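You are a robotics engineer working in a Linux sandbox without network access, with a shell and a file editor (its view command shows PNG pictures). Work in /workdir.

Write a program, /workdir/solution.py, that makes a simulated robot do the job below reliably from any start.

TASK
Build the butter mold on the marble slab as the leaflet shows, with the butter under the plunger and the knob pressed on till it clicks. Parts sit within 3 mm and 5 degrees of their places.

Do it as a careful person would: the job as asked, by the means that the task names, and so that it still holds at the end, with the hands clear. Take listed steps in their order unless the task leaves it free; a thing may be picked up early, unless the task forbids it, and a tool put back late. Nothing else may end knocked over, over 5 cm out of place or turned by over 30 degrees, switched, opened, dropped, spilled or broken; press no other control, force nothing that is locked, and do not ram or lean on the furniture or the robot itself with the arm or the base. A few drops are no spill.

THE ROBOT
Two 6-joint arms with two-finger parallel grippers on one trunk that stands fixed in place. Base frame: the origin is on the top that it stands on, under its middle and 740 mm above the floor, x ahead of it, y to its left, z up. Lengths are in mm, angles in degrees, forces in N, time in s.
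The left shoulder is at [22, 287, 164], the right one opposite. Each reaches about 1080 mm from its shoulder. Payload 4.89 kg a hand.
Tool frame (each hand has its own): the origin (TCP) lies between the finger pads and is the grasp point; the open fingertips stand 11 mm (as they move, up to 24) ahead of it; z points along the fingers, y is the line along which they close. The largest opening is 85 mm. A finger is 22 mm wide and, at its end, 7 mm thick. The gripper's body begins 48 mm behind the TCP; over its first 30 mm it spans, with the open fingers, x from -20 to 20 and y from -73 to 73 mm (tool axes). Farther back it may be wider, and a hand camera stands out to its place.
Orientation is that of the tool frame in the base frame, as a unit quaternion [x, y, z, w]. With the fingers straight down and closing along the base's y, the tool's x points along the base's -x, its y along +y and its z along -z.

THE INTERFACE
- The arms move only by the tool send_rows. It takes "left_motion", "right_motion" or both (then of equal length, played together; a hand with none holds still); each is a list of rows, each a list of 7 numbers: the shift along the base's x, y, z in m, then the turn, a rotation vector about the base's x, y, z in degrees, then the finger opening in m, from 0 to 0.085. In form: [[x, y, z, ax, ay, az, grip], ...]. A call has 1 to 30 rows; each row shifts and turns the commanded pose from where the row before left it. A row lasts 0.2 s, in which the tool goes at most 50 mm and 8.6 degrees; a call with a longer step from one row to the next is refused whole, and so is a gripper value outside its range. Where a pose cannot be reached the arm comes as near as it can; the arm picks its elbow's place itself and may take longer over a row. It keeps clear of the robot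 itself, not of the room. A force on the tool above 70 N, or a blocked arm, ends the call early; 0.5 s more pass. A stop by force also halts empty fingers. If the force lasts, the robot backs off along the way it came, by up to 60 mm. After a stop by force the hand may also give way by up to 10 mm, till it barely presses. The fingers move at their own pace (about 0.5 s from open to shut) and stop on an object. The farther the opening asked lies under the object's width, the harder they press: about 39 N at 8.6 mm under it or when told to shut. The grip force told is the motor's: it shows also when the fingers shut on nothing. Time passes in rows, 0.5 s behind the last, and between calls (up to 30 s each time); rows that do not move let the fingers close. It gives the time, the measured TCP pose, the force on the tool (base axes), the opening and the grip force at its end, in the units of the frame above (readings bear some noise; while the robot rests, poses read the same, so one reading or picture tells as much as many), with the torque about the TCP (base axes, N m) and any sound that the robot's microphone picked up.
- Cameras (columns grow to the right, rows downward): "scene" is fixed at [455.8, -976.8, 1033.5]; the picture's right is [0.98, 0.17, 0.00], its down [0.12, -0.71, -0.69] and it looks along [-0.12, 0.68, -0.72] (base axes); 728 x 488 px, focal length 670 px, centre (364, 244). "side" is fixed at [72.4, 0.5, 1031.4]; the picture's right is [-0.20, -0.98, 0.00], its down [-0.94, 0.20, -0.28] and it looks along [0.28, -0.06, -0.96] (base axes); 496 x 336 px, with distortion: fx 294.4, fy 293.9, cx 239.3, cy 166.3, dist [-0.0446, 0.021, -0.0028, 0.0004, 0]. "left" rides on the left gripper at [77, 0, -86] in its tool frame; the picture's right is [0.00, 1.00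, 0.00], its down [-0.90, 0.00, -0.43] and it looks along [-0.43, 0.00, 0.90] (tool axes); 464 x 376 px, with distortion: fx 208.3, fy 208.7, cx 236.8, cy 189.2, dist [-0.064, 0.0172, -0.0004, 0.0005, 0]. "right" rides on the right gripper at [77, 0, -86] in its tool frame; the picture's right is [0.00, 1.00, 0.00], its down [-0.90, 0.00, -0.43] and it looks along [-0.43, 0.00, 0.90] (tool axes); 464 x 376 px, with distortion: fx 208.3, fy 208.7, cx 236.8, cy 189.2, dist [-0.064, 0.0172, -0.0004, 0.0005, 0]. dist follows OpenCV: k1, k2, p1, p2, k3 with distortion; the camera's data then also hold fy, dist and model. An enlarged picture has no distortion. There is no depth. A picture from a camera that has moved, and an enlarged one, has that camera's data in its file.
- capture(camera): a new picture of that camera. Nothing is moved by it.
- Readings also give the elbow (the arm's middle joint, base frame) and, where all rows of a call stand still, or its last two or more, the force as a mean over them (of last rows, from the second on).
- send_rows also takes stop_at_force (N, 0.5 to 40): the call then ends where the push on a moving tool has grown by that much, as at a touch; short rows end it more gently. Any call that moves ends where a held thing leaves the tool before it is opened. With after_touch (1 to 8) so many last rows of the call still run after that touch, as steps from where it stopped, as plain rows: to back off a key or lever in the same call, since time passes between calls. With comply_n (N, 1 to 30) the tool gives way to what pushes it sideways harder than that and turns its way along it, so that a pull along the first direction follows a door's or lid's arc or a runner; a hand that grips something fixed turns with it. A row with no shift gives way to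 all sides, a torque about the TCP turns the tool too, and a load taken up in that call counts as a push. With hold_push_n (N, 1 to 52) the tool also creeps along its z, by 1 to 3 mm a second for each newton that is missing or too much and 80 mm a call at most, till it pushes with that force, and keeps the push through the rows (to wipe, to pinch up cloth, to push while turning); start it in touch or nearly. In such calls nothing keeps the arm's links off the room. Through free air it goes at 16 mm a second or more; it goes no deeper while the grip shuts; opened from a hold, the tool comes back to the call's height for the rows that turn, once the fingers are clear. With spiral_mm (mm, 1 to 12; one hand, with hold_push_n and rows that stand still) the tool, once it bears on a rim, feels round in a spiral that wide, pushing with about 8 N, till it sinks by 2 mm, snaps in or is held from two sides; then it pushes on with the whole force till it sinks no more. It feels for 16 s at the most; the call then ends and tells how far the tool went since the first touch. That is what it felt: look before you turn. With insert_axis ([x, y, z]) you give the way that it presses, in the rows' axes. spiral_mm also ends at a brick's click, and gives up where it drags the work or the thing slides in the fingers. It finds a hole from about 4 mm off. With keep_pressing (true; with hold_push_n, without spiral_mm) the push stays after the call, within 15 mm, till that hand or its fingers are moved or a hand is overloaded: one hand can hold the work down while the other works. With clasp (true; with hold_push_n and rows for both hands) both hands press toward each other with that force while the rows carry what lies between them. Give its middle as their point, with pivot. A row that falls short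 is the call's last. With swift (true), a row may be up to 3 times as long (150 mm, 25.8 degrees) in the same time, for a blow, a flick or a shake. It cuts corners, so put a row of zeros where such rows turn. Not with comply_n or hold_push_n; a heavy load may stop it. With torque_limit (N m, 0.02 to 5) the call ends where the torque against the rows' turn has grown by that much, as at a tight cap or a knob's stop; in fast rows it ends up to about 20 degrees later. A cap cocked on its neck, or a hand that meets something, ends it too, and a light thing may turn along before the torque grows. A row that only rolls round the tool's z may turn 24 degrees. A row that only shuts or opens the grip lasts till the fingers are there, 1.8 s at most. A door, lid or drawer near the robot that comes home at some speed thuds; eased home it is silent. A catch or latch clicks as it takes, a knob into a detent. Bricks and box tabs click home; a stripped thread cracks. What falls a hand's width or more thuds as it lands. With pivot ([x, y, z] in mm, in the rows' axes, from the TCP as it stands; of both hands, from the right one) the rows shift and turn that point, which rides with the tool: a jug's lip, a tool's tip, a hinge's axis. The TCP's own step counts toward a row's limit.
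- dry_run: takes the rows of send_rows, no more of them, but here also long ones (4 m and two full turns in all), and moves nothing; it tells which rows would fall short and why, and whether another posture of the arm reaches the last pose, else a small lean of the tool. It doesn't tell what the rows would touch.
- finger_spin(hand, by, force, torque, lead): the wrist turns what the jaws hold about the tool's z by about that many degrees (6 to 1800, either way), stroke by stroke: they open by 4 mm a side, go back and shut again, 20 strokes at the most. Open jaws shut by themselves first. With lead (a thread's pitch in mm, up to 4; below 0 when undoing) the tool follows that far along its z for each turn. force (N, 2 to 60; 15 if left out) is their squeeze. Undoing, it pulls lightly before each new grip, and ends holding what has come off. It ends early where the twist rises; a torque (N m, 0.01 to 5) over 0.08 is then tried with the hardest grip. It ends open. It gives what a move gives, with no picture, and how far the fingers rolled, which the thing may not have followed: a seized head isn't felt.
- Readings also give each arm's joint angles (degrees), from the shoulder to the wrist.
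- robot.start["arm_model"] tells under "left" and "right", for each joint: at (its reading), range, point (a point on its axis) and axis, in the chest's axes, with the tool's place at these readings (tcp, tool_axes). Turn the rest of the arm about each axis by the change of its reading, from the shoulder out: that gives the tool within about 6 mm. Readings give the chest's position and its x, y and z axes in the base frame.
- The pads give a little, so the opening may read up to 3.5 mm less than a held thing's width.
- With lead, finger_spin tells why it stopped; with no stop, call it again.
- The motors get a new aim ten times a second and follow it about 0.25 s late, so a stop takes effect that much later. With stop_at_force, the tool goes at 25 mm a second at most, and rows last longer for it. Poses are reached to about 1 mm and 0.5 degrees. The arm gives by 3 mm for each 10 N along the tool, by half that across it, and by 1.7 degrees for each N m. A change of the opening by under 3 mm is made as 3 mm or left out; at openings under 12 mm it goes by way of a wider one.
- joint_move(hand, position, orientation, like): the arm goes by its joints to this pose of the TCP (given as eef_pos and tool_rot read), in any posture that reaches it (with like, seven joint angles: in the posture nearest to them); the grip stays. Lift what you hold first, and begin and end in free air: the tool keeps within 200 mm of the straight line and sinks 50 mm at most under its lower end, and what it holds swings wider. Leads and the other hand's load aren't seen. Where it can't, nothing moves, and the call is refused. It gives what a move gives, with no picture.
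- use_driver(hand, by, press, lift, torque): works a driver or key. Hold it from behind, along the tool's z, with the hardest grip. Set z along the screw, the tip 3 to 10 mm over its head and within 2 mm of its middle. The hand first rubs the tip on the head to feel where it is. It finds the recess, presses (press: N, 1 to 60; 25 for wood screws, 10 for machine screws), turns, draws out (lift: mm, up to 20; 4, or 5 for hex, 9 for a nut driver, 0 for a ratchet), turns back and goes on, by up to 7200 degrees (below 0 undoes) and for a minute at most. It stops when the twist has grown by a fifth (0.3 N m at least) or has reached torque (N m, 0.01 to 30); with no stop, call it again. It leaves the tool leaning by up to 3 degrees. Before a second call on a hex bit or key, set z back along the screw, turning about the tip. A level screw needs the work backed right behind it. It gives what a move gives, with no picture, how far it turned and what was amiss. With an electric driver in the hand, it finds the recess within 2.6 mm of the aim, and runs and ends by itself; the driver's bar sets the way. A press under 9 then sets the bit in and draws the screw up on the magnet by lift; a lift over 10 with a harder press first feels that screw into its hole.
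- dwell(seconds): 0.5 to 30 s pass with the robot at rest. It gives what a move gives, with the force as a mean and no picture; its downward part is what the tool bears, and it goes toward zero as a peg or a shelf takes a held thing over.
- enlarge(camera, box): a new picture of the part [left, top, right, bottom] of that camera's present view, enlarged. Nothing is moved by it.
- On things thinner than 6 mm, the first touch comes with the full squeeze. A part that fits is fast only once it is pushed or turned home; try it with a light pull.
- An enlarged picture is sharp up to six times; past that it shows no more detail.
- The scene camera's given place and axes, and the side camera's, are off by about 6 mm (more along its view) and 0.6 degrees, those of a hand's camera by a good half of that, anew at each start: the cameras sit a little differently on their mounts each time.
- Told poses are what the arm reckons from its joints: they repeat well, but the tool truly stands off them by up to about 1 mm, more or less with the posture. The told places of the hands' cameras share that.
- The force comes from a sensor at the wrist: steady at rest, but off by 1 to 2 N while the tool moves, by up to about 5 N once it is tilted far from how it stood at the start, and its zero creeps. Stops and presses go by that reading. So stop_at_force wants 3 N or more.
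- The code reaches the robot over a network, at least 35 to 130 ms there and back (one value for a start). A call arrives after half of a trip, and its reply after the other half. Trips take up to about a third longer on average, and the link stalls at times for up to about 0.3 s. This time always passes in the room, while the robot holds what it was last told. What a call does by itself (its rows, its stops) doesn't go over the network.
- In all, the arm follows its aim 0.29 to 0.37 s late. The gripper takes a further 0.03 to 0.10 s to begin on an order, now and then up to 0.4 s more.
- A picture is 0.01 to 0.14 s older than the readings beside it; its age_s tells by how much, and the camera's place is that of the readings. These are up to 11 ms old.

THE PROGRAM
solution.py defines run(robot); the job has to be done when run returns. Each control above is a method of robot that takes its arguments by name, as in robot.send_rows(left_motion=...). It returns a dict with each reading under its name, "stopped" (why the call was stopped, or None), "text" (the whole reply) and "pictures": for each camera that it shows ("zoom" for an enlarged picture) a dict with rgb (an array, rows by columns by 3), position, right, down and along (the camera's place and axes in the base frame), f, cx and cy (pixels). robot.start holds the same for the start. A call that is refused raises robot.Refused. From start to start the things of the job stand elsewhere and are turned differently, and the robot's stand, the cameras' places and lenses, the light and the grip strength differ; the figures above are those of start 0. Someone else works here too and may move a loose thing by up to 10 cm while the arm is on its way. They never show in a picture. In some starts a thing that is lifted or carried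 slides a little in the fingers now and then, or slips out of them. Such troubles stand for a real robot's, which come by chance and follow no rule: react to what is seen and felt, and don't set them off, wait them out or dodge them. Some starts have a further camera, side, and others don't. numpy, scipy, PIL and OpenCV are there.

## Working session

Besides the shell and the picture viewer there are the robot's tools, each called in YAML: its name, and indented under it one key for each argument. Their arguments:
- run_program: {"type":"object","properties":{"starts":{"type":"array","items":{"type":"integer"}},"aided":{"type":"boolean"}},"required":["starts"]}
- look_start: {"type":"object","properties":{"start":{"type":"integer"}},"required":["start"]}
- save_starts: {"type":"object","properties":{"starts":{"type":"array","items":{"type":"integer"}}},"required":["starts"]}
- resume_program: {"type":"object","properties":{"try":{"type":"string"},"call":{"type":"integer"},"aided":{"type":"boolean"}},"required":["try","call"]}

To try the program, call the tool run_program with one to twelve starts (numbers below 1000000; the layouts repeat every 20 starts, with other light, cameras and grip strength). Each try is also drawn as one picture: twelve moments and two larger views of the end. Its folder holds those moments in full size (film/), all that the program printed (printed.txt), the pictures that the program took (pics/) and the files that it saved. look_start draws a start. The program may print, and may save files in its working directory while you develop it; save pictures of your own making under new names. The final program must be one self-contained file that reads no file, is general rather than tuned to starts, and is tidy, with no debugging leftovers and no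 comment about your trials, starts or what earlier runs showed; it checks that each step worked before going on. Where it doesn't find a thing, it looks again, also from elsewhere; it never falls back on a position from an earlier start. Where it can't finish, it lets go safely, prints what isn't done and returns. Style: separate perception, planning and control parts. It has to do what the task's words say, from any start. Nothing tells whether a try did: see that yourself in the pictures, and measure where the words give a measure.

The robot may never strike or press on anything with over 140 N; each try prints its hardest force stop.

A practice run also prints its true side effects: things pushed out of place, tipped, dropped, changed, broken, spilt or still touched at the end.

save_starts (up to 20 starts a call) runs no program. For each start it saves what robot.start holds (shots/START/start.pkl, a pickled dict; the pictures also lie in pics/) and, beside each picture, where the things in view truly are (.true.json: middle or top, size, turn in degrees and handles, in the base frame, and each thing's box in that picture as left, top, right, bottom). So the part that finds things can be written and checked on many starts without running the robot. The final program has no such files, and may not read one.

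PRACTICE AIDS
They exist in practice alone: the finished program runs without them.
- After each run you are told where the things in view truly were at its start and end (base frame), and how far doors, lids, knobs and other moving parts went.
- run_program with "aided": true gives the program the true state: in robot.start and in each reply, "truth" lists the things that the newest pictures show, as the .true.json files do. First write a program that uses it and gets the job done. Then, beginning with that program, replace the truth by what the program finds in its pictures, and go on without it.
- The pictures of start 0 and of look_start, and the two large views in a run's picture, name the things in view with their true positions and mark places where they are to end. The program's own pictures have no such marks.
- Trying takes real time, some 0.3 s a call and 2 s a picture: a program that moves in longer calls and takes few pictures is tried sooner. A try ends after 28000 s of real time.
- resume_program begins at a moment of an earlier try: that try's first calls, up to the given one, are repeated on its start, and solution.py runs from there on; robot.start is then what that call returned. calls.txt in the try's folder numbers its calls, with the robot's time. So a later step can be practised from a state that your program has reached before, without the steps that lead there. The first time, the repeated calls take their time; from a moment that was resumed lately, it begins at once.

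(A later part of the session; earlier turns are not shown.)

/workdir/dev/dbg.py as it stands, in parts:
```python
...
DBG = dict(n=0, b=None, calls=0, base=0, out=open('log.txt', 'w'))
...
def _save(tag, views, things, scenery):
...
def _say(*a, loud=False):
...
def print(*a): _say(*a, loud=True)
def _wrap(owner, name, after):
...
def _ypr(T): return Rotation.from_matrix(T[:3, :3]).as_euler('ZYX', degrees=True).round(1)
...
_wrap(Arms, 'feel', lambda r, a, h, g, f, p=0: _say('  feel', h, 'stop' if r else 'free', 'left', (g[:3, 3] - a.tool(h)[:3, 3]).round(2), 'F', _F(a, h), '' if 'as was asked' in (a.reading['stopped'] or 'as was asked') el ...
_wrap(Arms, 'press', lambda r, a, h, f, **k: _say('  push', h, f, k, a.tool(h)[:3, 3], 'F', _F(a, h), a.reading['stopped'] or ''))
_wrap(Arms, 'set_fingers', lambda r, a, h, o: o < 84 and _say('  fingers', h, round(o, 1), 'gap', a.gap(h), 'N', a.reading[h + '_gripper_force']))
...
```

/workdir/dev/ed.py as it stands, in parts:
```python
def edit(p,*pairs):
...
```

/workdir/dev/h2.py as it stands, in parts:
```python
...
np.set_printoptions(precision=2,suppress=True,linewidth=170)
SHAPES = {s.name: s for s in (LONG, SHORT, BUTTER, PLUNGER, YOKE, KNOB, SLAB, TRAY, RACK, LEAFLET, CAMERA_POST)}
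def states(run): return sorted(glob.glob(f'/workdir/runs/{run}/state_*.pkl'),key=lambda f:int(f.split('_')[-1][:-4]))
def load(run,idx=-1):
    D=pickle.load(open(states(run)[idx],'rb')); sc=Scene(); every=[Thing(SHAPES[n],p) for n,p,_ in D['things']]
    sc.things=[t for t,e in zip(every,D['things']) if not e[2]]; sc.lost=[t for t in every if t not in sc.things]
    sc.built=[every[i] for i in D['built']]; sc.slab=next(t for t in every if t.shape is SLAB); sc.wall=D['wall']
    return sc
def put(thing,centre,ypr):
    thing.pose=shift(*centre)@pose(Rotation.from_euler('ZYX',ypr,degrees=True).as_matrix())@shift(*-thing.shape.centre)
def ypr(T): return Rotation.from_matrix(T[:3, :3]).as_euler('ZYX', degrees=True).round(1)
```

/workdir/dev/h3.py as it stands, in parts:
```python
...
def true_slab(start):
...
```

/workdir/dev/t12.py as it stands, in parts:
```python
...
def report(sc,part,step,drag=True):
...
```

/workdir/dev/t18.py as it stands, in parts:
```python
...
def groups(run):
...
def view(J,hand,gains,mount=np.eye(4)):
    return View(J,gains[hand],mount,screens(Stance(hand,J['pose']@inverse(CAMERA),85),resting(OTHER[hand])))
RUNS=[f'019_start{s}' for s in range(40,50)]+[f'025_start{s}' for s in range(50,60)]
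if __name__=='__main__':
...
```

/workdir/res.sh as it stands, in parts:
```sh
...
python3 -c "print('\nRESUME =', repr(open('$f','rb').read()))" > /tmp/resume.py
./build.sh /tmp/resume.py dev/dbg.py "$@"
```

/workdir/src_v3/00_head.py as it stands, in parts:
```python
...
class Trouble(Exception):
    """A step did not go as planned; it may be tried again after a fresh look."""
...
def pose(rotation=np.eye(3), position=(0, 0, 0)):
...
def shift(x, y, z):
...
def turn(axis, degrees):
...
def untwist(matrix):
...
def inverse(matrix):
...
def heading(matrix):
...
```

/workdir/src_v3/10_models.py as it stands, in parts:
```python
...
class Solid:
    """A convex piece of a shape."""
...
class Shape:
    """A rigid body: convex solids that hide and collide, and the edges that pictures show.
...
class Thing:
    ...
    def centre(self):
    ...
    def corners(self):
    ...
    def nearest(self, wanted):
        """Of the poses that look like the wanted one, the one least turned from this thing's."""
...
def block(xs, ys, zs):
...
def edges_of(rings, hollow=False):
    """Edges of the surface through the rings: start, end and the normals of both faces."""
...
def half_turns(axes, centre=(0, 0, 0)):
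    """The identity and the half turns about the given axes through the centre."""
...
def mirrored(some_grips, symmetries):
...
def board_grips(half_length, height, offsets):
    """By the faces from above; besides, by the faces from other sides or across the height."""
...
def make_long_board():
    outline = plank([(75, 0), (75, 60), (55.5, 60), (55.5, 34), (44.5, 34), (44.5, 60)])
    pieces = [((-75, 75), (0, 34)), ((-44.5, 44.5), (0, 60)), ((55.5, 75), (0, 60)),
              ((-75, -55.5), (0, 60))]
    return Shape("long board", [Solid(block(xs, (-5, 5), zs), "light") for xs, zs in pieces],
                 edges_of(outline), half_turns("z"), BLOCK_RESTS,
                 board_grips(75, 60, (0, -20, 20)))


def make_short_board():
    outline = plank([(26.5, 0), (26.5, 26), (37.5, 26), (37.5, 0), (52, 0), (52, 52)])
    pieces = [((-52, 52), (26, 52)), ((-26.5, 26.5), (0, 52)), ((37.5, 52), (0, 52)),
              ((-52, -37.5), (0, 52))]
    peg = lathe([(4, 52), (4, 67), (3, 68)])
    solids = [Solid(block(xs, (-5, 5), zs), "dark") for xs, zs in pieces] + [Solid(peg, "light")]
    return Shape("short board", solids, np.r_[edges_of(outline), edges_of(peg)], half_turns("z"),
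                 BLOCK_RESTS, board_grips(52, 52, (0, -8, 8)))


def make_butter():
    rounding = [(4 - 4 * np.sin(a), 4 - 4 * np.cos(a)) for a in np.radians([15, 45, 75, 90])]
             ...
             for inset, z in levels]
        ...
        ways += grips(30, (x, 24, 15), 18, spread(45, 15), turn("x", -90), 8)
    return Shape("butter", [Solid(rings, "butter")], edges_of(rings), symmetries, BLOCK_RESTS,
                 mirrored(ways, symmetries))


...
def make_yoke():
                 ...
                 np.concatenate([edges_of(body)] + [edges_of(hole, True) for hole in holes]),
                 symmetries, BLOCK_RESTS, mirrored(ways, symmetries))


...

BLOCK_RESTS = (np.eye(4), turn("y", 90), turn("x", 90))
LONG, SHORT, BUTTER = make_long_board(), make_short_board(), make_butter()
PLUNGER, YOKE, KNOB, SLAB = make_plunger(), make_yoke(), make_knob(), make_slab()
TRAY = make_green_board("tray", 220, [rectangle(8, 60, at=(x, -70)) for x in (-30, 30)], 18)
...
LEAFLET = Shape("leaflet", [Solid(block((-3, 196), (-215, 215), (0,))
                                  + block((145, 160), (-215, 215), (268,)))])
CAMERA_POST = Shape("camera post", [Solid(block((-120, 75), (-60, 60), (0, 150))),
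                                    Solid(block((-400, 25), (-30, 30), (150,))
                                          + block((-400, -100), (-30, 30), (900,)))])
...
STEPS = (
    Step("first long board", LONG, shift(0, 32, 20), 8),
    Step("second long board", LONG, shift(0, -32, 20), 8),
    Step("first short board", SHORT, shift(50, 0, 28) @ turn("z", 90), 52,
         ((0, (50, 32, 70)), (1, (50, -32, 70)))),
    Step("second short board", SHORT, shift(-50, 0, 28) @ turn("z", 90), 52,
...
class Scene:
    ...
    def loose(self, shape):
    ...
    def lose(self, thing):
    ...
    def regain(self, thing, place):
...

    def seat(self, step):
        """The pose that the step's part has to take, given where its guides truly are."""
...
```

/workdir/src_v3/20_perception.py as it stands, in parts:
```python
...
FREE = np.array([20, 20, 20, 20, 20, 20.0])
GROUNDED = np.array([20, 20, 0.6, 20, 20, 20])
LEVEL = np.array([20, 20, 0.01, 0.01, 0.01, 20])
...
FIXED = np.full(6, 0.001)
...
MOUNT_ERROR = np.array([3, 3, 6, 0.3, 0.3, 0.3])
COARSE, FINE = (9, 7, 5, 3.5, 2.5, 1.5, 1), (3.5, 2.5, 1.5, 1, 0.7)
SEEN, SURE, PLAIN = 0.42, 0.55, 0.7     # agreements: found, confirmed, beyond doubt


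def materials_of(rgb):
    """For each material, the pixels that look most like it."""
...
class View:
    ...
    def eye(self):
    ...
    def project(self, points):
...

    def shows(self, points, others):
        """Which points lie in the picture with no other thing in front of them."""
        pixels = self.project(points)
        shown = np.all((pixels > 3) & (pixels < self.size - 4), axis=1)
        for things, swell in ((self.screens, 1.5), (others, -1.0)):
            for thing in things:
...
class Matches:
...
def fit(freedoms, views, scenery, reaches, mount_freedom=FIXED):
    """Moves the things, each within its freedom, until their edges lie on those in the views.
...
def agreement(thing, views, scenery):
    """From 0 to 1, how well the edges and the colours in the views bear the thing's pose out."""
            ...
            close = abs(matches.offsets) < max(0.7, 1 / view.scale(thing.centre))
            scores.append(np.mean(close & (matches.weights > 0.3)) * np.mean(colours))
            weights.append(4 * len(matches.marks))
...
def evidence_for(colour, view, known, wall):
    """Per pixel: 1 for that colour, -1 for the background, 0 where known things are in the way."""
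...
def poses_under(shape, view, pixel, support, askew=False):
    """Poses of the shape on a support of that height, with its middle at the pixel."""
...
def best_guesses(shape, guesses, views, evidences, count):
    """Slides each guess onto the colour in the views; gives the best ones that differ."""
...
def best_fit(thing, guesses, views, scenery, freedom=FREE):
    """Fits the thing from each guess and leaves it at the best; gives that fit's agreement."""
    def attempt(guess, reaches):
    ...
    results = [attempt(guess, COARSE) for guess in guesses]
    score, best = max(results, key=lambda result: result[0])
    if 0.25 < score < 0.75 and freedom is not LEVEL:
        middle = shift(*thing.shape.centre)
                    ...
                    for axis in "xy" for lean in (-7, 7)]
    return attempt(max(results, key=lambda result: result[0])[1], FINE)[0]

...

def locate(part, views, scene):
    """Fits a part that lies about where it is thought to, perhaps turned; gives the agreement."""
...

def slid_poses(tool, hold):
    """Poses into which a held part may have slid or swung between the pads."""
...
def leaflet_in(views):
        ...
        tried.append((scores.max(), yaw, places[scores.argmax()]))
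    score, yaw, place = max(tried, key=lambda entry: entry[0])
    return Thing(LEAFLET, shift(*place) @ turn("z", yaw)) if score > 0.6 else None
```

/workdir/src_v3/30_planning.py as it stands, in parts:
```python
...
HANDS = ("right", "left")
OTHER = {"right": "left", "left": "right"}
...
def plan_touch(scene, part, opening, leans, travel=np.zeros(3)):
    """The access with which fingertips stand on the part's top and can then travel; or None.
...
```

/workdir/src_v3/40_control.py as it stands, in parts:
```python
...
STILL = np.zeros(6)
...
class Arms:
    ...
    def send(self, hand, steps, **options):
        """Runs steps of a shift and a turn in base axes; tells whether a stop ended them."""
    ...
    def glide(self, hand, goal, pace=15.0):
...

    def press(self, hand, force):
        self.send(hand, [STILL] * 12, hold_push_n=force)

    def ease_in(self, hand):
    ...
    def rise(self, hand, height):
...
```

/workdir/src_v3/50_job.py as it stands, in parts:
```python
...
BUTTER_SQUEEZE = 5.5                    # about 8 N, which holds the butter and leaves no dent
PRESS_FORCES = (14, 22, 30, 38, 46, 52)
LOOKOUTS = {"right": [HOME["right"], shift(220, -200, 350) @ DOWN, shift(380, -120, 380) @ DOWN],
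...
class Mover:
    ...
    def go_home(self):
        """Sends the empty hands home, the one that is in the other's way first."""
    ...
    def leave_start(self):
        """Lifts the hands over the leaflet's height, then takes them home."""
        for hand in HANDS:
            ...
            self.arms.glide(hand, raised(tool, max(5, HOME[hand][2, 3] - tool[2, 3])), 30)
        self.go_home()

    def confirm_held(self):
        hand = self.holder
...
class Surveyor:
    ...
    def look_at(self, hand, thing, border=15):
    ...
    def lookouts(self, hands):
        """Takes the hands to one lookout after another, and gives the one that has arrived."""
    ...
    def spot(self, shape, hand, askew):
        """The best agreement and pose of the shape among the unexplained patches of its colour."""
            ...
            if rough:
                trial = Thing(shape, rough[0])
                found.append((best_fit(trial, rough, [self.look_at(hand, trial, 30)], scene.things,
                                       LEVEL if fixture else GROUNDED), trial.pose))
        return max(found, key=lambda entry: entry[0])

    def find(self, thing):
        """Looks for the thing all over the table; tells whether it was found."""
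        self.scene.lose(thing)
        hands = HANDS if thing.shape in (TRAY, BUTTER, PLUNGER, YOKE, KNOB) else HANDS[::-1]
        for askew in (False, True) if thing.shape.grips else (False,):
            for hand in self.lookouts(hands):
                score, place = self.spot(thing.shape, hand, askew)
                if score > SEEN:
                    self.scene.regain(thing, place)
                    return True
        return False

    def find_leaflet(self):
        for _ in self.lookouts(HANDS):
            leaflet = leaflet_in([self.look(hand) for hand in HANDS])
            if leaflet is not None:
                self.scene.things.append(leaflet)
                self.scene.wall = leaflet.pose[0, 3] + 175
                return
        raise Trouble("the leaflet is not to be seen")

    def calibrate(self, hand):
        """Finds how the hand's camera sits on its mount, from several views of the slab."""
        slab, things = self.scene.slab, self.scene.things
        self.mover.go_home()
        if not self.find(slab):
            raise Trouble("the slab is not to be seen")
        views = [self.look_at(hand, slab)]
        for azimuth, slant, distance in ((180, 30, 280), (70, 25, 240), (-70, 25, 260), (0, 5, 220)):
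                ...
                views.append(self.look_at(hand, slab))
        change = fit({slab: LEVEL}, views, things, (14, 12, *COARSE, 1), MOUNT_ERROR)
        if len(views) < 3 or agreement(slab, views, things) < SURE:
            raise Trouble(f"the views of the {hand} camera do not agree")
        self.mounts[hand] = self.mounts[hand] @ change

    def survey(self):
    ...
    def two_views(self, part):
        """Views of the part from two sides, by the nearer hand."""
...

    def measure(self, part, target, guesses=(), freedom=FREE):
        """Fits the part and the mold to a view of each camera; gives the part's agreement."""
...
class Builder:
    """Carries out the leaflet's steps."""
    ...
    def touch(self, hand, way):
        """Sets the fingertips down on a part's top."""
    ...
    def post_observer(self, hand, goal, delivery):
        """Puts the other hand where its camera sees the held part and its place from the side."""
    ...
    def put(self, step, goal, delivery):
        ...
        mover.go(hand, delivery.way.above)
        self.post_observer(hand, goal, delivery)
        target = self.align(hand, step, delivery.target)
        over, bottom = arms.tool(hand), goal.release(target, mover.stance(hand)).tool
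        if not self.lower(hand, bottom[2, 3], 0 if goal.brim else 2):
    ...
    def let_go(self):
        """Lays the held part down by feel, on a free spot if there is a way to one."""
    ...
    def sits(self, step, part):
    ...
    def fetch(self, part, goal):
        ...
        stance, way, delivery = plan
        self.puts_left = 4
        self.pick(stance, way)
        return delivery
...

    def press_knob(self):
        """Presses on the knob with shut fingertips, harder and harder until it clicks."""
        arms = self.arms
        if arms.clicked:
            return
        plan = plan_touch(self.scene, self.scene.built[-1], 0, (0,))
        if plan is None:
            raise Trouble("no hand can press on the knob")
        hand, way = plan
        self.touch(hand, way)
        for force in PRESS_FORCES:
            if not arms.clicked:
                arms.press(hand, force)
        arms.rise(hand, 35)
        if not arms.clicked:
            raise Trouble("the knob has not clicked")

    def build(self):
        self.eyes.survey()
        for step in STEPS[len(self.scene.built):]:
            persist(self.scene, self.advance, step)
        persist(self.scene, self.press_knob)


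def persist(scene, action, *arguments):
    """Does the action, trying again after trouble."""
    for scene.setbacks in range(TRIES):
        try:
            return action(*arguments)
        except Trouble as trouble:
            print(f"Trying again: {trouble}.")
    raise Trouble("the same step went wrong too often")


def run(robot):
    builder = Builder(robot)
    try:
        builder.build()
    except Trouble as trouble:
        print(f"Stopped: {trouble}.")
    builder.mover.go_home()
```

```bash
cd /workdir/dev && cat > t20.py <<'E'
from h3 import *
for s in list(range(0,20))+list(range(40,60)):
    d=pickle.load(open(f'../shots/{s}/start.pkl','rb'))
    run=glob.glob(f'../runs/0[12][59]_start{s}')
    lf=''
    if run and states(run[0].split('/')[-1]):
        sc=load(run[0].split('/')[-1],0); l=sc.loose(LEAFLET)[0]; lf=f'leaflet {l.pose[:2,3]} yaw {heading(l.pose):.0f} wall {sc.wall}'
    print(s,d['left_eef_pos'],d['right_eef_pos'],np.round(d['left_tool_rot'],2),lf)
E
python3 t20.py; head -30 ../runs/025_start59/log.txt
```

```text
0 [543.2, 139.8, 268.9] [639.3, -353.3, 286.5] [0. 1. 0. 0.] 
1 [456.7, 325.1, 329.6] [543.5, -137.5, 310.7] [0. 1. 0. 0.] 
2 [443.8, 343.8, 307.8] [553.1, -93.3, 283.7] [-0.  1.  0.  0.] 
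3 [554.4, 251.4, 288.5] [543.8, -140.6, 267.6] [0. 1. 0. 0.] 
4 [474.5, 299.5, 253.6] [557.9, -61.1, 249.0] [-0.  1. -0.  0.] 
5 [542.9, 343.0, 330.3] [551.4, -102.1, 280.6] [ 0.  1. -0. -0.] 
6 [588.3, 394.3, 355.0] [591.0, -170.0, 307.0] [0. 1. 0. 0.] 
7 [508.2, 239.1, 319.1] [565.8, -182.1, 255.5] [ 0.  1. -0.  0.] 
8 [504.5, 405.6, 341.4] [554.7, -86.7, 302.5] [ 0.  1.  0. -0.] 
9 [525.5, 548.1, 336.1] [474.5, -12.0, 352.4] [0. 1. 0. 0.] 
10 [528.4, 188.5, 278.2] [519.1, -212.8, 278.2] [0. 1. 0. 0.] 
11 [592.9, 265.9, 305.6] [594.6, -144.7, 300.0] [0. 1. 0. 0.] 
12 [471.8, 304.3, 333.0] [540.9, -148.8, 350.4] [0. 1. 0. 0.] 
13 [499.5, 254.7, 282.4] [542.8, -141.4, 353.9] [0. 1. 0. 0.] 
14 [559.3, 405.3, 284.8] [474.8, -7.2, 271.4] [0. 1. 0. 0.] 
15 [536.7, 164.3, 248.2] [443.3, -344.3, 301.3] [0. 1. 0. 0.] 
16 [544.5, 410.8, 318.9] [545.0, -128.8, 324.0] [0. 1. 0. 0.] 
17 [455.5, 327.1, 315.4] [558.8, -47.9, 281.0] [0. 1. 0. 0.] 
18 [452.8, 462.8, 262.7] [474.4, -16.2, 270.8] [ 0.  1. -0. -0.] 
19 [449.5, 335.8, 262.7] [559.4, -42.4, 270.4] [0. 1. 0. 0.] 
40 [540.5, 151.1, 343.0] [482.5, -286.1, 328.0] [0. 1. 0. 0.] leaflet [500. -44.] yaw 0 wall 675.0
41 [485.8, 424.4, 302.0] [547.4, -122.6, 291.2] [0. 1. 0. 0.] leaflet [436.  92.] yaw 0 wall 611.0
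42 [427.3, 363.7, 353.0] [559.4, -43.5, 322.4] [ 0.  1. -0. -0.] leaflet [440. 100.] yaw 3 wall 615.0
43 [483.4, 284.5, 332.0] [534.4, -169.5, 349.8] [0. 1. 0. 0.] leaflet [496. -28.] yaw 0 wall 671.0
44 [525.9, 377.3, 288.9] [543.7, -138.3, 351.3] [0. 1. 0. 0.] leaflet [448.  28.] yaw 3 wall 623.0
45 [587.8, 366.9, 325.3] [541.0, -149.6, 325.0] [ 0.  1. -0.  0.] leaflet [492.  60.] yaw 0 wall 667.0
46 [472.0, 303.2, 338.4] [547.4, -122.5, 267.2] [ 0.  1. -0.  0.] leaflet [440.  76.] yaw 0 wall 615.0
47 [518.5, 214.4, 347.0] [536.7, -163.7, 300.9] [0. 1. 0. 0.] leaflet [452.  28.] yaw 0 wall 627.0
48 [571.1, 350.0, 292.3] [544.4, -133.8, 339.2] [0. 1. 0. 0.] leaflet [452.  92.] yaw -3 wall 627.0
49 [515.6, 373.0, 282.7] [551.2, -104.1, 286.5] [0. 1. 0. 0.] leaflet [504.  92.] yaw 0 wall 679.0
50 [489.5, 274.3, 315.2] [531.9, -178.8, 355.5] [ 0.  1.  0. -0.] leaflet [408.  12.] yaw 0 wall 583.0
51 [515.6, 221.3, 294.4] [544.3, -136.8, 295.7] [0. 1. 0. 0.] leaflet [504. -28.] yaw 0 wall 679.0
52 [439.4, 349.5, 314.5] [552.0, -101.0, 304.1] [0. 1. 0. 0.] leaflet [452.  76.] yaw 0 wall 627.0
53 [538.8, 387.3, 324.1] [540.4, -151.6, 329.1] [-0.  1.  0.  0.] leaflet [444.  36.] yaw -3 wall 619.0
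54 [426.1, 364.9, 300.0] [474.5, -10.5, 343.6] [0. 1. 0. 0.] leaflet [440.  28.] yaw -3 wall 615.0
55 [557.0, 67.2, 287.2] [467.8, -308.6, 335.8] [0. 1. 0. 0.] leaflet [444. -28.] yaw 3 wall 619.0
56 [515.8, 391.9, 257.7] [550.0, -107.6, 291.7] [ 0.  1. -0.  0.] leaflet [440.  52.] yaw 0 wall 615.0
57 [497.1, 412.6, 261.4] [600.8, -143.0, 299.5] [0. 1. 0. 0.] leaflet [460. 108.] yaw 0 wall 635.0
58 [497.9, 428.2, 276.5] [551.4, -102.2, 313.4] [0. 1. 0. 0.] leaflet [504.  76.] yaw 0 wall 679.0
59 [523.6, 514.1, 255.8] [473.5, -34.7, 345.5] [0. 1. 0. 0.] leaflet [444.  36.] yaw 0 wall 619.0
[  2     1]       >> send_rows stopped in row 2 (left hand): the arm was blocked (hand on something outside); the commanded pose is now the measured one []
[  3     4] Trying again: the left hand was stopped on its way.
[  5     5]       >> send_rows stopped in row 2 (left hand): the arm was blocked (hand on something outside); the commanded pose is now the measured one []
[  6     7] Trying again: the left hand was stopped on its way.
[  8     9]       >> send_rows stopped in row 2 (left hand): the arm was blocked (hand on something outside); the commanded pose is now the measured one []
[  9    11] Trying again: the left hand was stopped on its way.
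[ 11    12]       >> send_rows stopped in row 2 (left hand): the arm was blocked (hand on something outside); the commanded pose is now the measured one []
[ 12    15] Trying again: the left hand was stopped on its way.
[ 14    16]       >> send_rows stopped in row 2 (left hand): the arm was blocked (hand on something outside); the commanded pose is now the measured one []
[ 15    18] Trying again: the left hand was stopped on its way.
[ 17    20]       >> send_rows stopped in row 2 (left hand): the arm was blocked (hand on something outside); the commanded pose is now the measured one []
[ 18    22] Trying again: the left hand was stopped on its way.
[ 20    23]       >> send_rows stopped in row 3 (left hand): the arm was blocked (hand on something outside); the commanded pose is now the measured one []
[ 21    26] Trying again: the left hand was stopped on its way.
[ 23    27]       >> send_rows stopped in row 2 (left hand): the arm was blocked (hand on something outside); the commanded pose is now the measured one []
[ 24    29] Trying again: the left hand was stopped on its way.
[ 26    31]       >> send_rows stopped in row 5 (left hand): the arm was blocked (hand on something outside); the commanded pose is now the measured one []
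[ 27    34] Trying again: the left hand was stopped on its way.
[ 35    43]   fit slab 0.73 [260.   70.8  14. ] [78.5 -0.  -0. ] # 1 0.6s spot
[ 47    70]   fit slab 0.73 [259.9  70.9  14. ] [78.5 -0.  -0. ] # 2 0.6s spot
[ 60    99]   fit long board 0.90 [378.3 352.2  36.6] [97.7 -0.  -0.3] # 3 0.5s spot
[ 61    99]   fit long board 0.95 [271.  337.8  36.1] [97.7 -0.1 -0.1] # 4 0.5s spot
[ 63    99]   fit long board 0.91 [378.4 352.2  36.5] [97.7 -0.  -0.3] # 5 0.5s spot
[ 65    99]   fit short board 0.33 [178.5 -63.3  58. ] [ 14.9  76.2 -32.3] # 6 0.7s spot
[ 66    99]   fit short board 0.81 [217.  330.5  39.9] [97.7 -0.1  0.6] # 7 0.3s spot
[ 67    99]   fit short board 0.55 [325.  345.1  40. ] [97.7 -0.1 -0.1] # 8 0.6s spot
[ 68    99]   fit short board 0.64 [216.7 330.6  39.9] [98.  10.7  1.6] # 9 0.7s spot
[ 69    99]   fit short board 0.53 [324.9 345.1  40.2] [97.7 -0.1 -0.1] # 10 0.5s spot
[ 71    99]   fit short board 0.39 [174.3 -80.9  58. ] [ 23.2  67.8 101.3] # 11 0.6s spot
[ 72    99]   fit short board 0.58 [324.9 345.1  40.1] [97.7 -0.1 -0.1] # 12 0.9s spot
```

```bash
cd /workdir && cat > /tmp/e1.py <<'E'
from ed import edit
edit('src/10_models.py',
 ("edges_of(outline), half_turns(\"z\"), BLOCK_RESTS,\n                 board_grips(75, 60, (0, -20, 20)))", "edges_of(outline), half_turns(\"z\"), BOARD_RESTS, board_grips(75, 60, (0, -20, 20)))"),
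 ("BLOCK_RESTS, board_grips(52", "BOARD_RESTS, board_grips(52"),
 ("edges_of(rings), symmetries, BLOCK_RESTS,\n                 mirrored(ways, symmetries))", "edges_of(rings), symmetries,\n                 (*BOARD_RESTS, turn(\"y\", 90)), mirrored(ways, symmetries))"),
 ("symmetries, BLOCK_RESTS, mirrored", "symmetries, BOARD_RESTS, mirrored"),
 ("BLOCK_RESTS = (np.eye(4), turn(\"y\", 90), turn(\"x\", 90))", "BOARD_RESTS = (np.eye(4), turn(\"x\", 90))"),
 ("CAMERA_POST = Shape(", "HANGINGS = Shape(\"things on the wall\", [Solid(block((-110, 0), (-900, 900), (400, 1000)))])\nCAMERA_POST = Shape("),
 ("""    def seat(self, step):""", '''    def carry_along(self, former):
        """Moves the built parts as the slab has moved from its former pose."""
        self.slab.pose = Thing(SLAB, former).nearest(self.slab.pose)
        for part in self.built:
            part.pose = self.slab.pose @ inverse(former) @ part.pose

    def seat(self, step):'''),
)
edit('src/20_perception.py',
 ("(matches.weights > 0.3)) * np.mean(colours))", "(matches.weights > 0.3)) * np.mean(colours) ** 0.5)"),
 ('''    def shows(self, points, others):
        """Which points lie in the picture with no other thing in front of them."""
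        pixels = self.project(points)
        shown = np.all((pixels > 3) & (pixels < self.size - 4), axis=1)
''','''    def frames(self, points):
        pixels = self.project(points)
        return np.all((pixels > 3) & (pixels < self.size - 4), axis=1)

    def shows(self, points, others):
        """Which points lie in the picture with no other thing in front of them."""
        shown = self.frames(points)
'''),
 (("    if 0.25 < score < 0.75 and freedom is not LEVEL:", "    return attempt(max(results"), '''    if 0.25 < score < 0.8:
        middle = shift(*thing.shape.centre)
        results += [attempt(best @ middle @ nudge @ inverse(middle), COARSE[1:])
                    for nudge in (SIDESTEPS if freedom is LEVEL else LEANS)]
'''),
 ("SEEN, SURE, PLAIN =", '''# A fit that may have caught on the wrong edges is begun again from these offsets.
LEANS = [turn(axis, lean) for axis in "xy" for lean in (-7, 7)]
SIDESTEPS = [shift(x, y, 0) for x in (0, -12, 12) for y in (0, -10, 10)]
SEEN, SURE, PLAIN ='''),
 (("def locate(", "def slid_poses("), '''def locate(thing, views, scene):
    """Fits a thing that lies about where it is thought to, perhaps turned; gives the agreement."""
    shape, expected = thing.shape, thing.pose
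    known = [other for other in scene.things if other is not thing]
    evidences = [evidence_for(shape.colour, view, known, scene.wall) for view in views]
    pixel, support = views[0].project(thing.centre), thing.corners[:, 2].min()
    results = []
    for askew in (False, True) if shape.grips else (False,):
        guesses = best_guesses(shape, poses_under(shape, views[0], pixel, support, askew),
                               views, evidences, 5)
        score = best_fit(thing, [expected] + [guess for _, guess in guesses], views, known,
                         FREE if shape.grips else LEVEL)
        results.append((score, thing.pose))
        if score > PLAIN:
            break
    score, thing.pose = best_of(results)
    return score


def fit_mount(slab, views, scenery):
    """Fits the slab and the mount of the views' camera; gives the agreement and that change."""
    results, rough = [], slab.pose
    for sidestep in SIDESTEPS:
        slab.pose = rough @ sidestep
        change = fit({slab: LEVEL}, views, scenery, (14, 12, *COARSE, 1), MOUNT_ERROR)
        results.append((agreement(slab, views, scenery), slab.pose, change))
    score, slab.pose, change = best_of(results)
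    return score, change


'''),
 ("    score, best = max(results, key=lambda result: result[0])", "    score, best = best_of(results)"),
 ("attempt(max(results, key=lambda result: result[0])[1], FINE)[0]", "attempt(best_of(results)[1], FINE)[0]"),
 ("    score, yaw, place = max(tried, key=lambda entry: entry[0])", "    score, yaw, place = best_of(tried)"),
 ("def materials_of(rgb):", '''def best_of(results):
    """The result with the highest score, which is its first entry."""
    return max(results, key=lambda result: result[0])


def materials_of(rgb):'''),
)
edit('src/40_control.py',
 ('''    def press(self, hand, force):
        self.send(hand, [STILL] * 12, hold_push_n=force)
''','''    def push(self, hand, depth):
        """A short push down and back; the arm's spring turns the depth into about 3 N a mm."""
        self.send(hand, [untwist(shift(0, 0, z)) for z in (-depth, 0, depth + 10, 0)])
'''))
edit('src/50_job.py',
 ("PRESS_FORCES = (14, 22, 30, 38, 46, 52)", "PUSH_DEPTHS = (18, 25)"),
 (('        """Lifts the hands over the leaflet', "        self.go_home()\n\n    def confirm_held"), '''        """Draws the hands back from the leaflet and the wall, then takes them home."""
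        for hand in HANDS:
            tool = self.arms.tool(hand)
            self.arms.glide(hand, shift(min(0, 380 - tool[0, 3]), 0, 0) @ tool, 30)
'''),
 (("                trial = Thing(shape, rough[0])", "    def find_leaflet"), '''                trial = Thing(shape, rough[0])
                near = self.look_at(hand, trial, 30)
                score = best_fit(trial, rough, [near], scene.things, LEVEL if fixture else GROUNDED)
                found.append((score * min(1, near.frames(trial.corners).mean() / 0.8), trial.pose))
        return best_of(found)

    def find(self, thing):
        """Looks for the thing all over the table; tells whether it was found."""
        self.scene.lose(thing)
        hands = HANDS if thing.shape in (TRAY, BUTTER, PLUNGER, YOKE, KNOB) else HANDS[::-1]
        score, place = 0, None
        for askew in (False, True) if thing.shape.grips else (False,):
            for hand in self.lookouts(hands):
                score, place = best_of([(score, place), self.spot(thing.shape, hand, askew)])
                if score > PLAIN:
                    break
            if score > SURE + 0.05:
                break
        if score > SEEN:
            self.scene.regain(thing, place)
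        return score > SEEN

'''),
 ("""                self.scene.things.append(leaflet)
                self.scene.wall = leaflet.pose[0, 3] + 175
""","""                self.scene.wall = leaflet.pose[0, 3] + 175
                self.scene.things += [leaflet, Thing(HANGINGS, shift(self.scene.wall, 0, 0))]
"""),
 ("        if not self.find(slab):\n            raise Trouble(\"the slab is not to be seen\")\n        views", "        if slab not in things and not self.find(slab):\n            raise Trouble(\"the slab is not to be seen\")\n        self.mover.go_home()\n        views"),
 (("        change = fit({slab: LEVEL}", "        self.mounts[hand] = self.mounts[hand] @ change"), '''        score, change = fit_mount(slab, views, self.scene.things)
        if len(views) < 3 or score < (SURE if self.scene.setbacks > 1 else PLAIN):
            self.scene.lose(slab)
            raise Trouble(f"the views of the {hand} camera do not agree")
'''),
 ("        slab, things = self.scene.slab, self.scene.things\n        self.mover.go_home()\n        if slab not in things and", "        slab = self.scene.slab\n        if slab not in self.scene.things and"),
 ("    def measure(self, part", '''    def confirm_slab(self, hand):
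        """Notices from the hand's view if the slab has been moved, and then measures it anew."""
        scene, slab, former = self.scene, self.scene.slab, self.scene.slab.pose
        views = [self.look_at(hand, slab, 60)]
        staying = best_fit(slab, [former], views, scene.things, FIXED)
        if staying > PLAIN or locate(slab, views, scene) < max(SEEN, staying + 0.15):
            slab.pose = former
            return
        scene.carry_along(former)
        former = slab.pose
        locate(slab, self.two_views(slab), scene)
        scene.carry_along(former)
        raise Trouble("the slab has been moved")

    def measure(self, part'''),
 ("        self.post_observer(hand, goal, delivery)\n", "        self.post_observer(hand, goal, delivery)\n        self.eyes.confirm_slab(OTHER[hand])\n"),
 ("        self.puts_left = 4\n", "        self.puts_left, self.arms.clicked = 4, False\n"),
 (("    def press_knob(self):", "def persist("), '''    def press_knob(self):
        """Presses the knob on with shut fingertips, briskly: butter flows under a lasting load."""
        arms, scene = self.arms, self.scene
        for depth in PUSH_DEPTHS:
            if arms.clicked:
                return
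            self.mover.go_home()
            self.eyes.measure(scene.built[-1], scene.seat(STEPS[-1]))
            plan = plan_touch(scene, scene.built[-1], 0, (0,))
            if plan is None:
                raise Trouble("no hand can press on the knob")
            hand, way = plan
            self.touch(hand, way)
            arms.push(hand, depth)
            arms.rise(hand, 25)
        if not arms.clicked:
            raise Trouble("the knob has not clicked")

    def build(self):
        self.eyes.survey()
        for step in STEPS[len(self.scene.built):]:
            persist(self.scene, self.advance, step)
        persist(self.scene, self.press_knob)

    def stand_clear(self):
        if self.mover.holder:
            self.let_go()
        self.mover.go_home()

    def shortcomings(self):
        """What is not done, in words."""
        missing = [f"the {step.name} is not in its place"
                   for step, part in itertools.zip_longest(STEPS, self.scene.built)
                   if part is None or not self.sits(step, part)]
        return missing + ([] if self.arms.clicked else ["the knob is not pressed on"])


'''),
 (("def run(robot):", None), '''def run(robot):
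    builder = Builder(robot)
    for action in (builder.build, functools.partial(persist, builder.scene, builder.stand_clear)):
        try:
            action()
        except Trouble as trouble:
            print(f"Stopped: {trouble}.")
    shortcomings = builder.shortcomings()
    print(f"Not done: {'; '.join(shortcomings)}." if shortcomings else "The butter mold is built.")
'''),
)
edit('dev/dbg.py',
 ("LEAFLET, CAMERA_POST)}", "LEAFLET, CAMERA_POST, HANGINGS)}"),
 ("_wrap(Arms, 'press', lambda r, a, h, f, **k:", "_wrap(globals(), 'fit_mount', lambda r, t, v, s: _say(f'  mount {r[0]:.2f}', t.centre, _ypr(t.pose), untwist(r[1]), '#', _save('mount', v, [t], s), f\"{DBG['dt']:.1f}s\"))\n_wrap(Arms, 'push', lambda r, a, h, f, **k:"))
edit('dev/h2.py', ("LEAFLET, CAMERA_POST)}", "LEAFLET, CAMERA_POST, HANGINGS)}"),
 ("; sc.wall=D['wall']\n", "; sc.wall=D['wall']\n    if not sc.loose(HANGINGS): sc.things.append(Thing(HANGINGS,shift(sc.wall,0,0)))\n"))
E
PYTHONPATH=dev python3 /tmp/e1.py && ./build.sh dev/dbg.py
cd dev; cat > t21.py <<'E'
from t18 import *
for run in RUNS[int(sys.argv[1])::2]:
    start=int(run[-2:]); gains,G=groups(run); sc=load(run,0); things=[t for t in sc.things if t.shape in (LEAFLET,CAMERA_POST,HANGINGS)]
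    L=[l for l in open(f'../runs/{run}/log.txt') if 'fit slab' in l]; c=np.array(re.findall(r'\[([^]]*)\]',L[0])[1].split(),float); yaw=float(re.findall(r'\[([^]]*)\]',L[0])[2].split()[0])
    T=true_slab(start); print(run,end=' ')
    slab=Thing(SLAB,shift(c[0],c[1],0)@turn('z',yaw))
    for hand in HANDS:
        views=[view(J,hand,gains) for J in G[hand][2]]; t=time.time()
        sco,ch=fit_mount(slab,views,things)
        print('|',hand,len(views),round(sco,2),(slab.centre-T[:3,3])[:2],untwist(ch).round(1),'%.0fs'%(time.time()-t),end=' ')
    print(flush=True)
E
export OMP_NUM_THREADS=1; python3 t21.py 0 > /tmp/a0 2>&1 & python3 t21.py 1 > /tmp/a1 2>&1; wait; sort /tmp/a0 /tmp/a1
```

```text
2318 solution.py
019_start40 | right 5 0.93 [-0.04 -0.62] [-0.6  2.6  0.9  0.5  0.1 -0.2] 3s | left 5 0.92 [ 0.16 -0.29] [-0.4  4.5  2.6  0.1 -0.3 -0.1] 4s 
019_start41 | right 5 0.89 [0.38 0.28] [ 1.8  1.8  0.5  0.2 -0.2 -0. ] 4s | left 5 0.88 [0.41 0.04] [ 0.6  0.2 -4.5 -0.1 -0.  -0.3] 4s 
019_start42 | right 5 0.91 [0.61 0.22] [-2.2 -0.7  2.2  0.   0.  -0. ] 4s | left 5 0.91 [-0.19  0.15] [-0.2 -0.3  2.6 -0.  -0.2 -0.3] 4s 
019_start43 | right 5 0.89 [-0.72  0.26] [-2.4 -3.6 11.1  0.2 -0.2  0.2] 4s | left 5 0.92 [ 0.11 -0.17] [-0.1  1.3  5.5  0.1 -0.1 -0.1] 4s 
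019_start44 | right 5 0.91 [-0.08  0.37] [-3.   1.4 -2.   0.1 -0.   0. ] 3s | left 5 0.89 [-0.84 -0.24] [ 2.8  2.  -4.1  0.4 -0.3 -0.1] 3s 
019_start45 | right 5 0.92 [ 0.66 -0.07] [ 1.8  1.4 -6.1  0.   0.2  0.2] 3s | left 5 0.9 [-0.49 -0.34] [ 1.6  2.1  1.8 -0.1  0.1 -0.1] 3s 
019_start46 | right 5 0.91 [ 1.1  -0.34] [-3.3 -2.2 -2.   0.   0.1  0.2] 3s | left 5 0.89 [ 0.4  -1.32] [-2.4  0.7  4.7 -0.2  0.1 -0. ] 3s 
019_start47 | right 5 0.93 [-0.35  0.58] [-2.  -0.1  0.5 -0.1 -0.1 -0.1] 3s | left 5 0.91 [-0.15  0.33] [ 2.9 -0.9 -0.3 -0.3  0.2  0. ] 3s 
019_start48 | right 5 0.91 [-0.64  0.42] [ 0.2 -1.7 -3.5  0.3 -0.1 -0.1] 3s | left 5 0.93 [-0.06  0.26] [-0.5  0.3  0.4 -0.1  0.1 -0.2] 3s 
019_start49 | right 5 0.92 [-0.73  0.46] [ 0.5 -1.9  2.8  0.2 -0.1  0.1] 3s | left 5 0.93 [-0.85  0.74] [-0.7 -1.3  0.2  0.1  0.1  0. ] 3s 
025_start50 | right 5 0.9 [-0.69  0.73] [-2.4 -0.3  4.9  0.1  0.2 -0.1] 3s | left 5 0.89 [-0.65  0.65] [-3.4  0.5 -4.2 -0.1 -0.1  0.1] 4s 
025_start51 | right 5 0.9 [-1.12 -1.44] [ 4.1  0.4 -3.8  0.1 -0.5 -0.3] 3s | left 5 0.91 [-1.07 -0.45] [ 3.2  2.1 -1.2 -0.   0.1 -0.2] 3s 
025_start52 | right 5 0.91 [0.78 0.23] [-1.5 -0.6  0.2  0.  -0.3 -0.3] 4s | left 5 0.9 [0.44 0.09] [-0.4  0.1  5.6  0.1  0.  -0.2] 4s 
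025_start53 | right 5 0.9 [ 0.3  -0.06] [-2.1  0.9 -8.4  0.1  0.3  0.1] 4s | left 5 0.89 [1.02 0.08] [-2.5  1.9  2.4 -0.  -0.1  0.1] 4s 
025_start54 | right 5 0.92 [-0.68  0.34] [ 3.1 -0.8  5.6 -0.3 -0.3  0.1] 4s | left 5 0.92 [-0.35  0.79] [ 1.3  2.  -3.  -0.3  0.  -0.1] 4s 
025_start55 | right 5 0.92 [-0.09  0.6 ] [ 0.4  1.5  2.9  0.3 -0.  -0. ] 4s | left 5 0.91 [ 0.64 -0.02] [-1.4 -1.1 -0.9  0.3 -0.4  0.1] 4s 
025_start56 | right 5 0.9 [-0.68 -0.33] [ 0.9  2.6 -5.  -0.1  0.3  0.1] 4s | left 5 0.88 [-0.95 -1.39] [-0.4  0.7  3.4 -0.1  0.2 -0. ] 4s 
025_start57 | right 5 0.89 [0.11 0.21] [-2.3  4.2 -0.5  0.2 -0.2 -0.2] 4s | left 5 0.89 [ 0.48 -0.14] [-2.2  3.2 -3.8  0.3 -0.3  0.2] 3s 
025_start58 | right 5 0.9 [0.15 1.12] [ 2.2 -0.4  3.8  0.  -0.2  0.2] 3s | left 5 0.92 [0.08 0.45] [-2.5  1.4  5.1  0.  -0.1 -0.2] 3s 
025_start59 | right 5 0.93 [-0.23  0.38] [ 0.6  1.7  6.8 -0.  -0.1  0.1] 4s | left 5 0.9 [ 0.19 -0.03] [-2.   1.2  0.3 -0.2 -0.2 -0.2] 4s 
```

```bash
cd /workdir/dev; cat > t22.py <<'E'
from t12 import *
RUNS=[f'019_start{s}' for s in range(40,50)]+[f'025_start{s}' for s in range(50,60)]
for run in RUNS[int(sys.argv[1])::2]:
    for idx in range(min(8,len(states(run)))):
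        sc=load(run,idx); step=STEPS[len(sc.built)]
        parts=sc.loose(step.shape)
        if not parts: continue
        s=report(sc,parts[0],step,False)
        if 'NONE' in s or 'hand(' in s or 'reared' in s or float(s.split()[-1][:-1])>5: print(run,step.name,parts[0].centre.round(),ypr(parts[0].pose),s,flush=True)
E
export OMP_NUM_THREADS=1; python3 t22.py 0 > /tmp/a0 2>&1 & python3 t22.py 1 > /tmp/a1 2>&1; wait; sort /tmp/a0 /tmp/a1
```

```text
025_start50 yoke [  95. -280.   12.] [-0.4 -7.9  0.6] left lean 42 open 8 other reared exit 35 -> seat lean 49 9.7s
025_start52 knob [ 358. -141.   24.] [  -4.1    8.6 -170. ] NONE 0.6s
025_start54 second long board [254. 314.  81.] [ -60.5   82.7 -143.6] left lean 14 open 20 other home exit 0 -> hand(right 23/57) -> seat lean 30 35.7s
025_start55 second short board [211. 221.  58.] [ 171.7   86.7 -101.6] left lean 60 open 20 other home exit 0 -> hand(right 44/47) -> hand(left 47/43) -> seat lean 10 50.8s
025_start55 yoke [ 188. -295.   12.] [106.8   3.6 -21.8] NONE 2.5s
025_start57 knob [247. -53.  24.] [   4.     0.  -179.6] right lean 60 open 20 other home exit 0 -> hand(left 71/48) -> seat lean 29 11.3s
025_start58 first long board [ 453. -277.   11.] [-62.    2.5  90.7] right lean 2 open 20 other home exit 0 -> hand(left 43/47) -> seat lean 0 4.2s
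025_start58 plunger [ 140. -540.   24.] [176.4  -2.4 116.5] right lean 65 open 20 other home exit 0 -> hand(left 44/45) -> seat lean 0 0.5s
025_start58 second long board [ 453. -277.   11.] [-62.    2.5  90.7] right lean 2 open 20 other home exit 0 -> hand(left 43/47) -> seat lean 0 4.6s
025_start58 second short board [281. 390.  40.] [83.8 -2.2 -6.3] right lean 32 open 20 other reared exit 0 -> seat lean 30 7.4s
```

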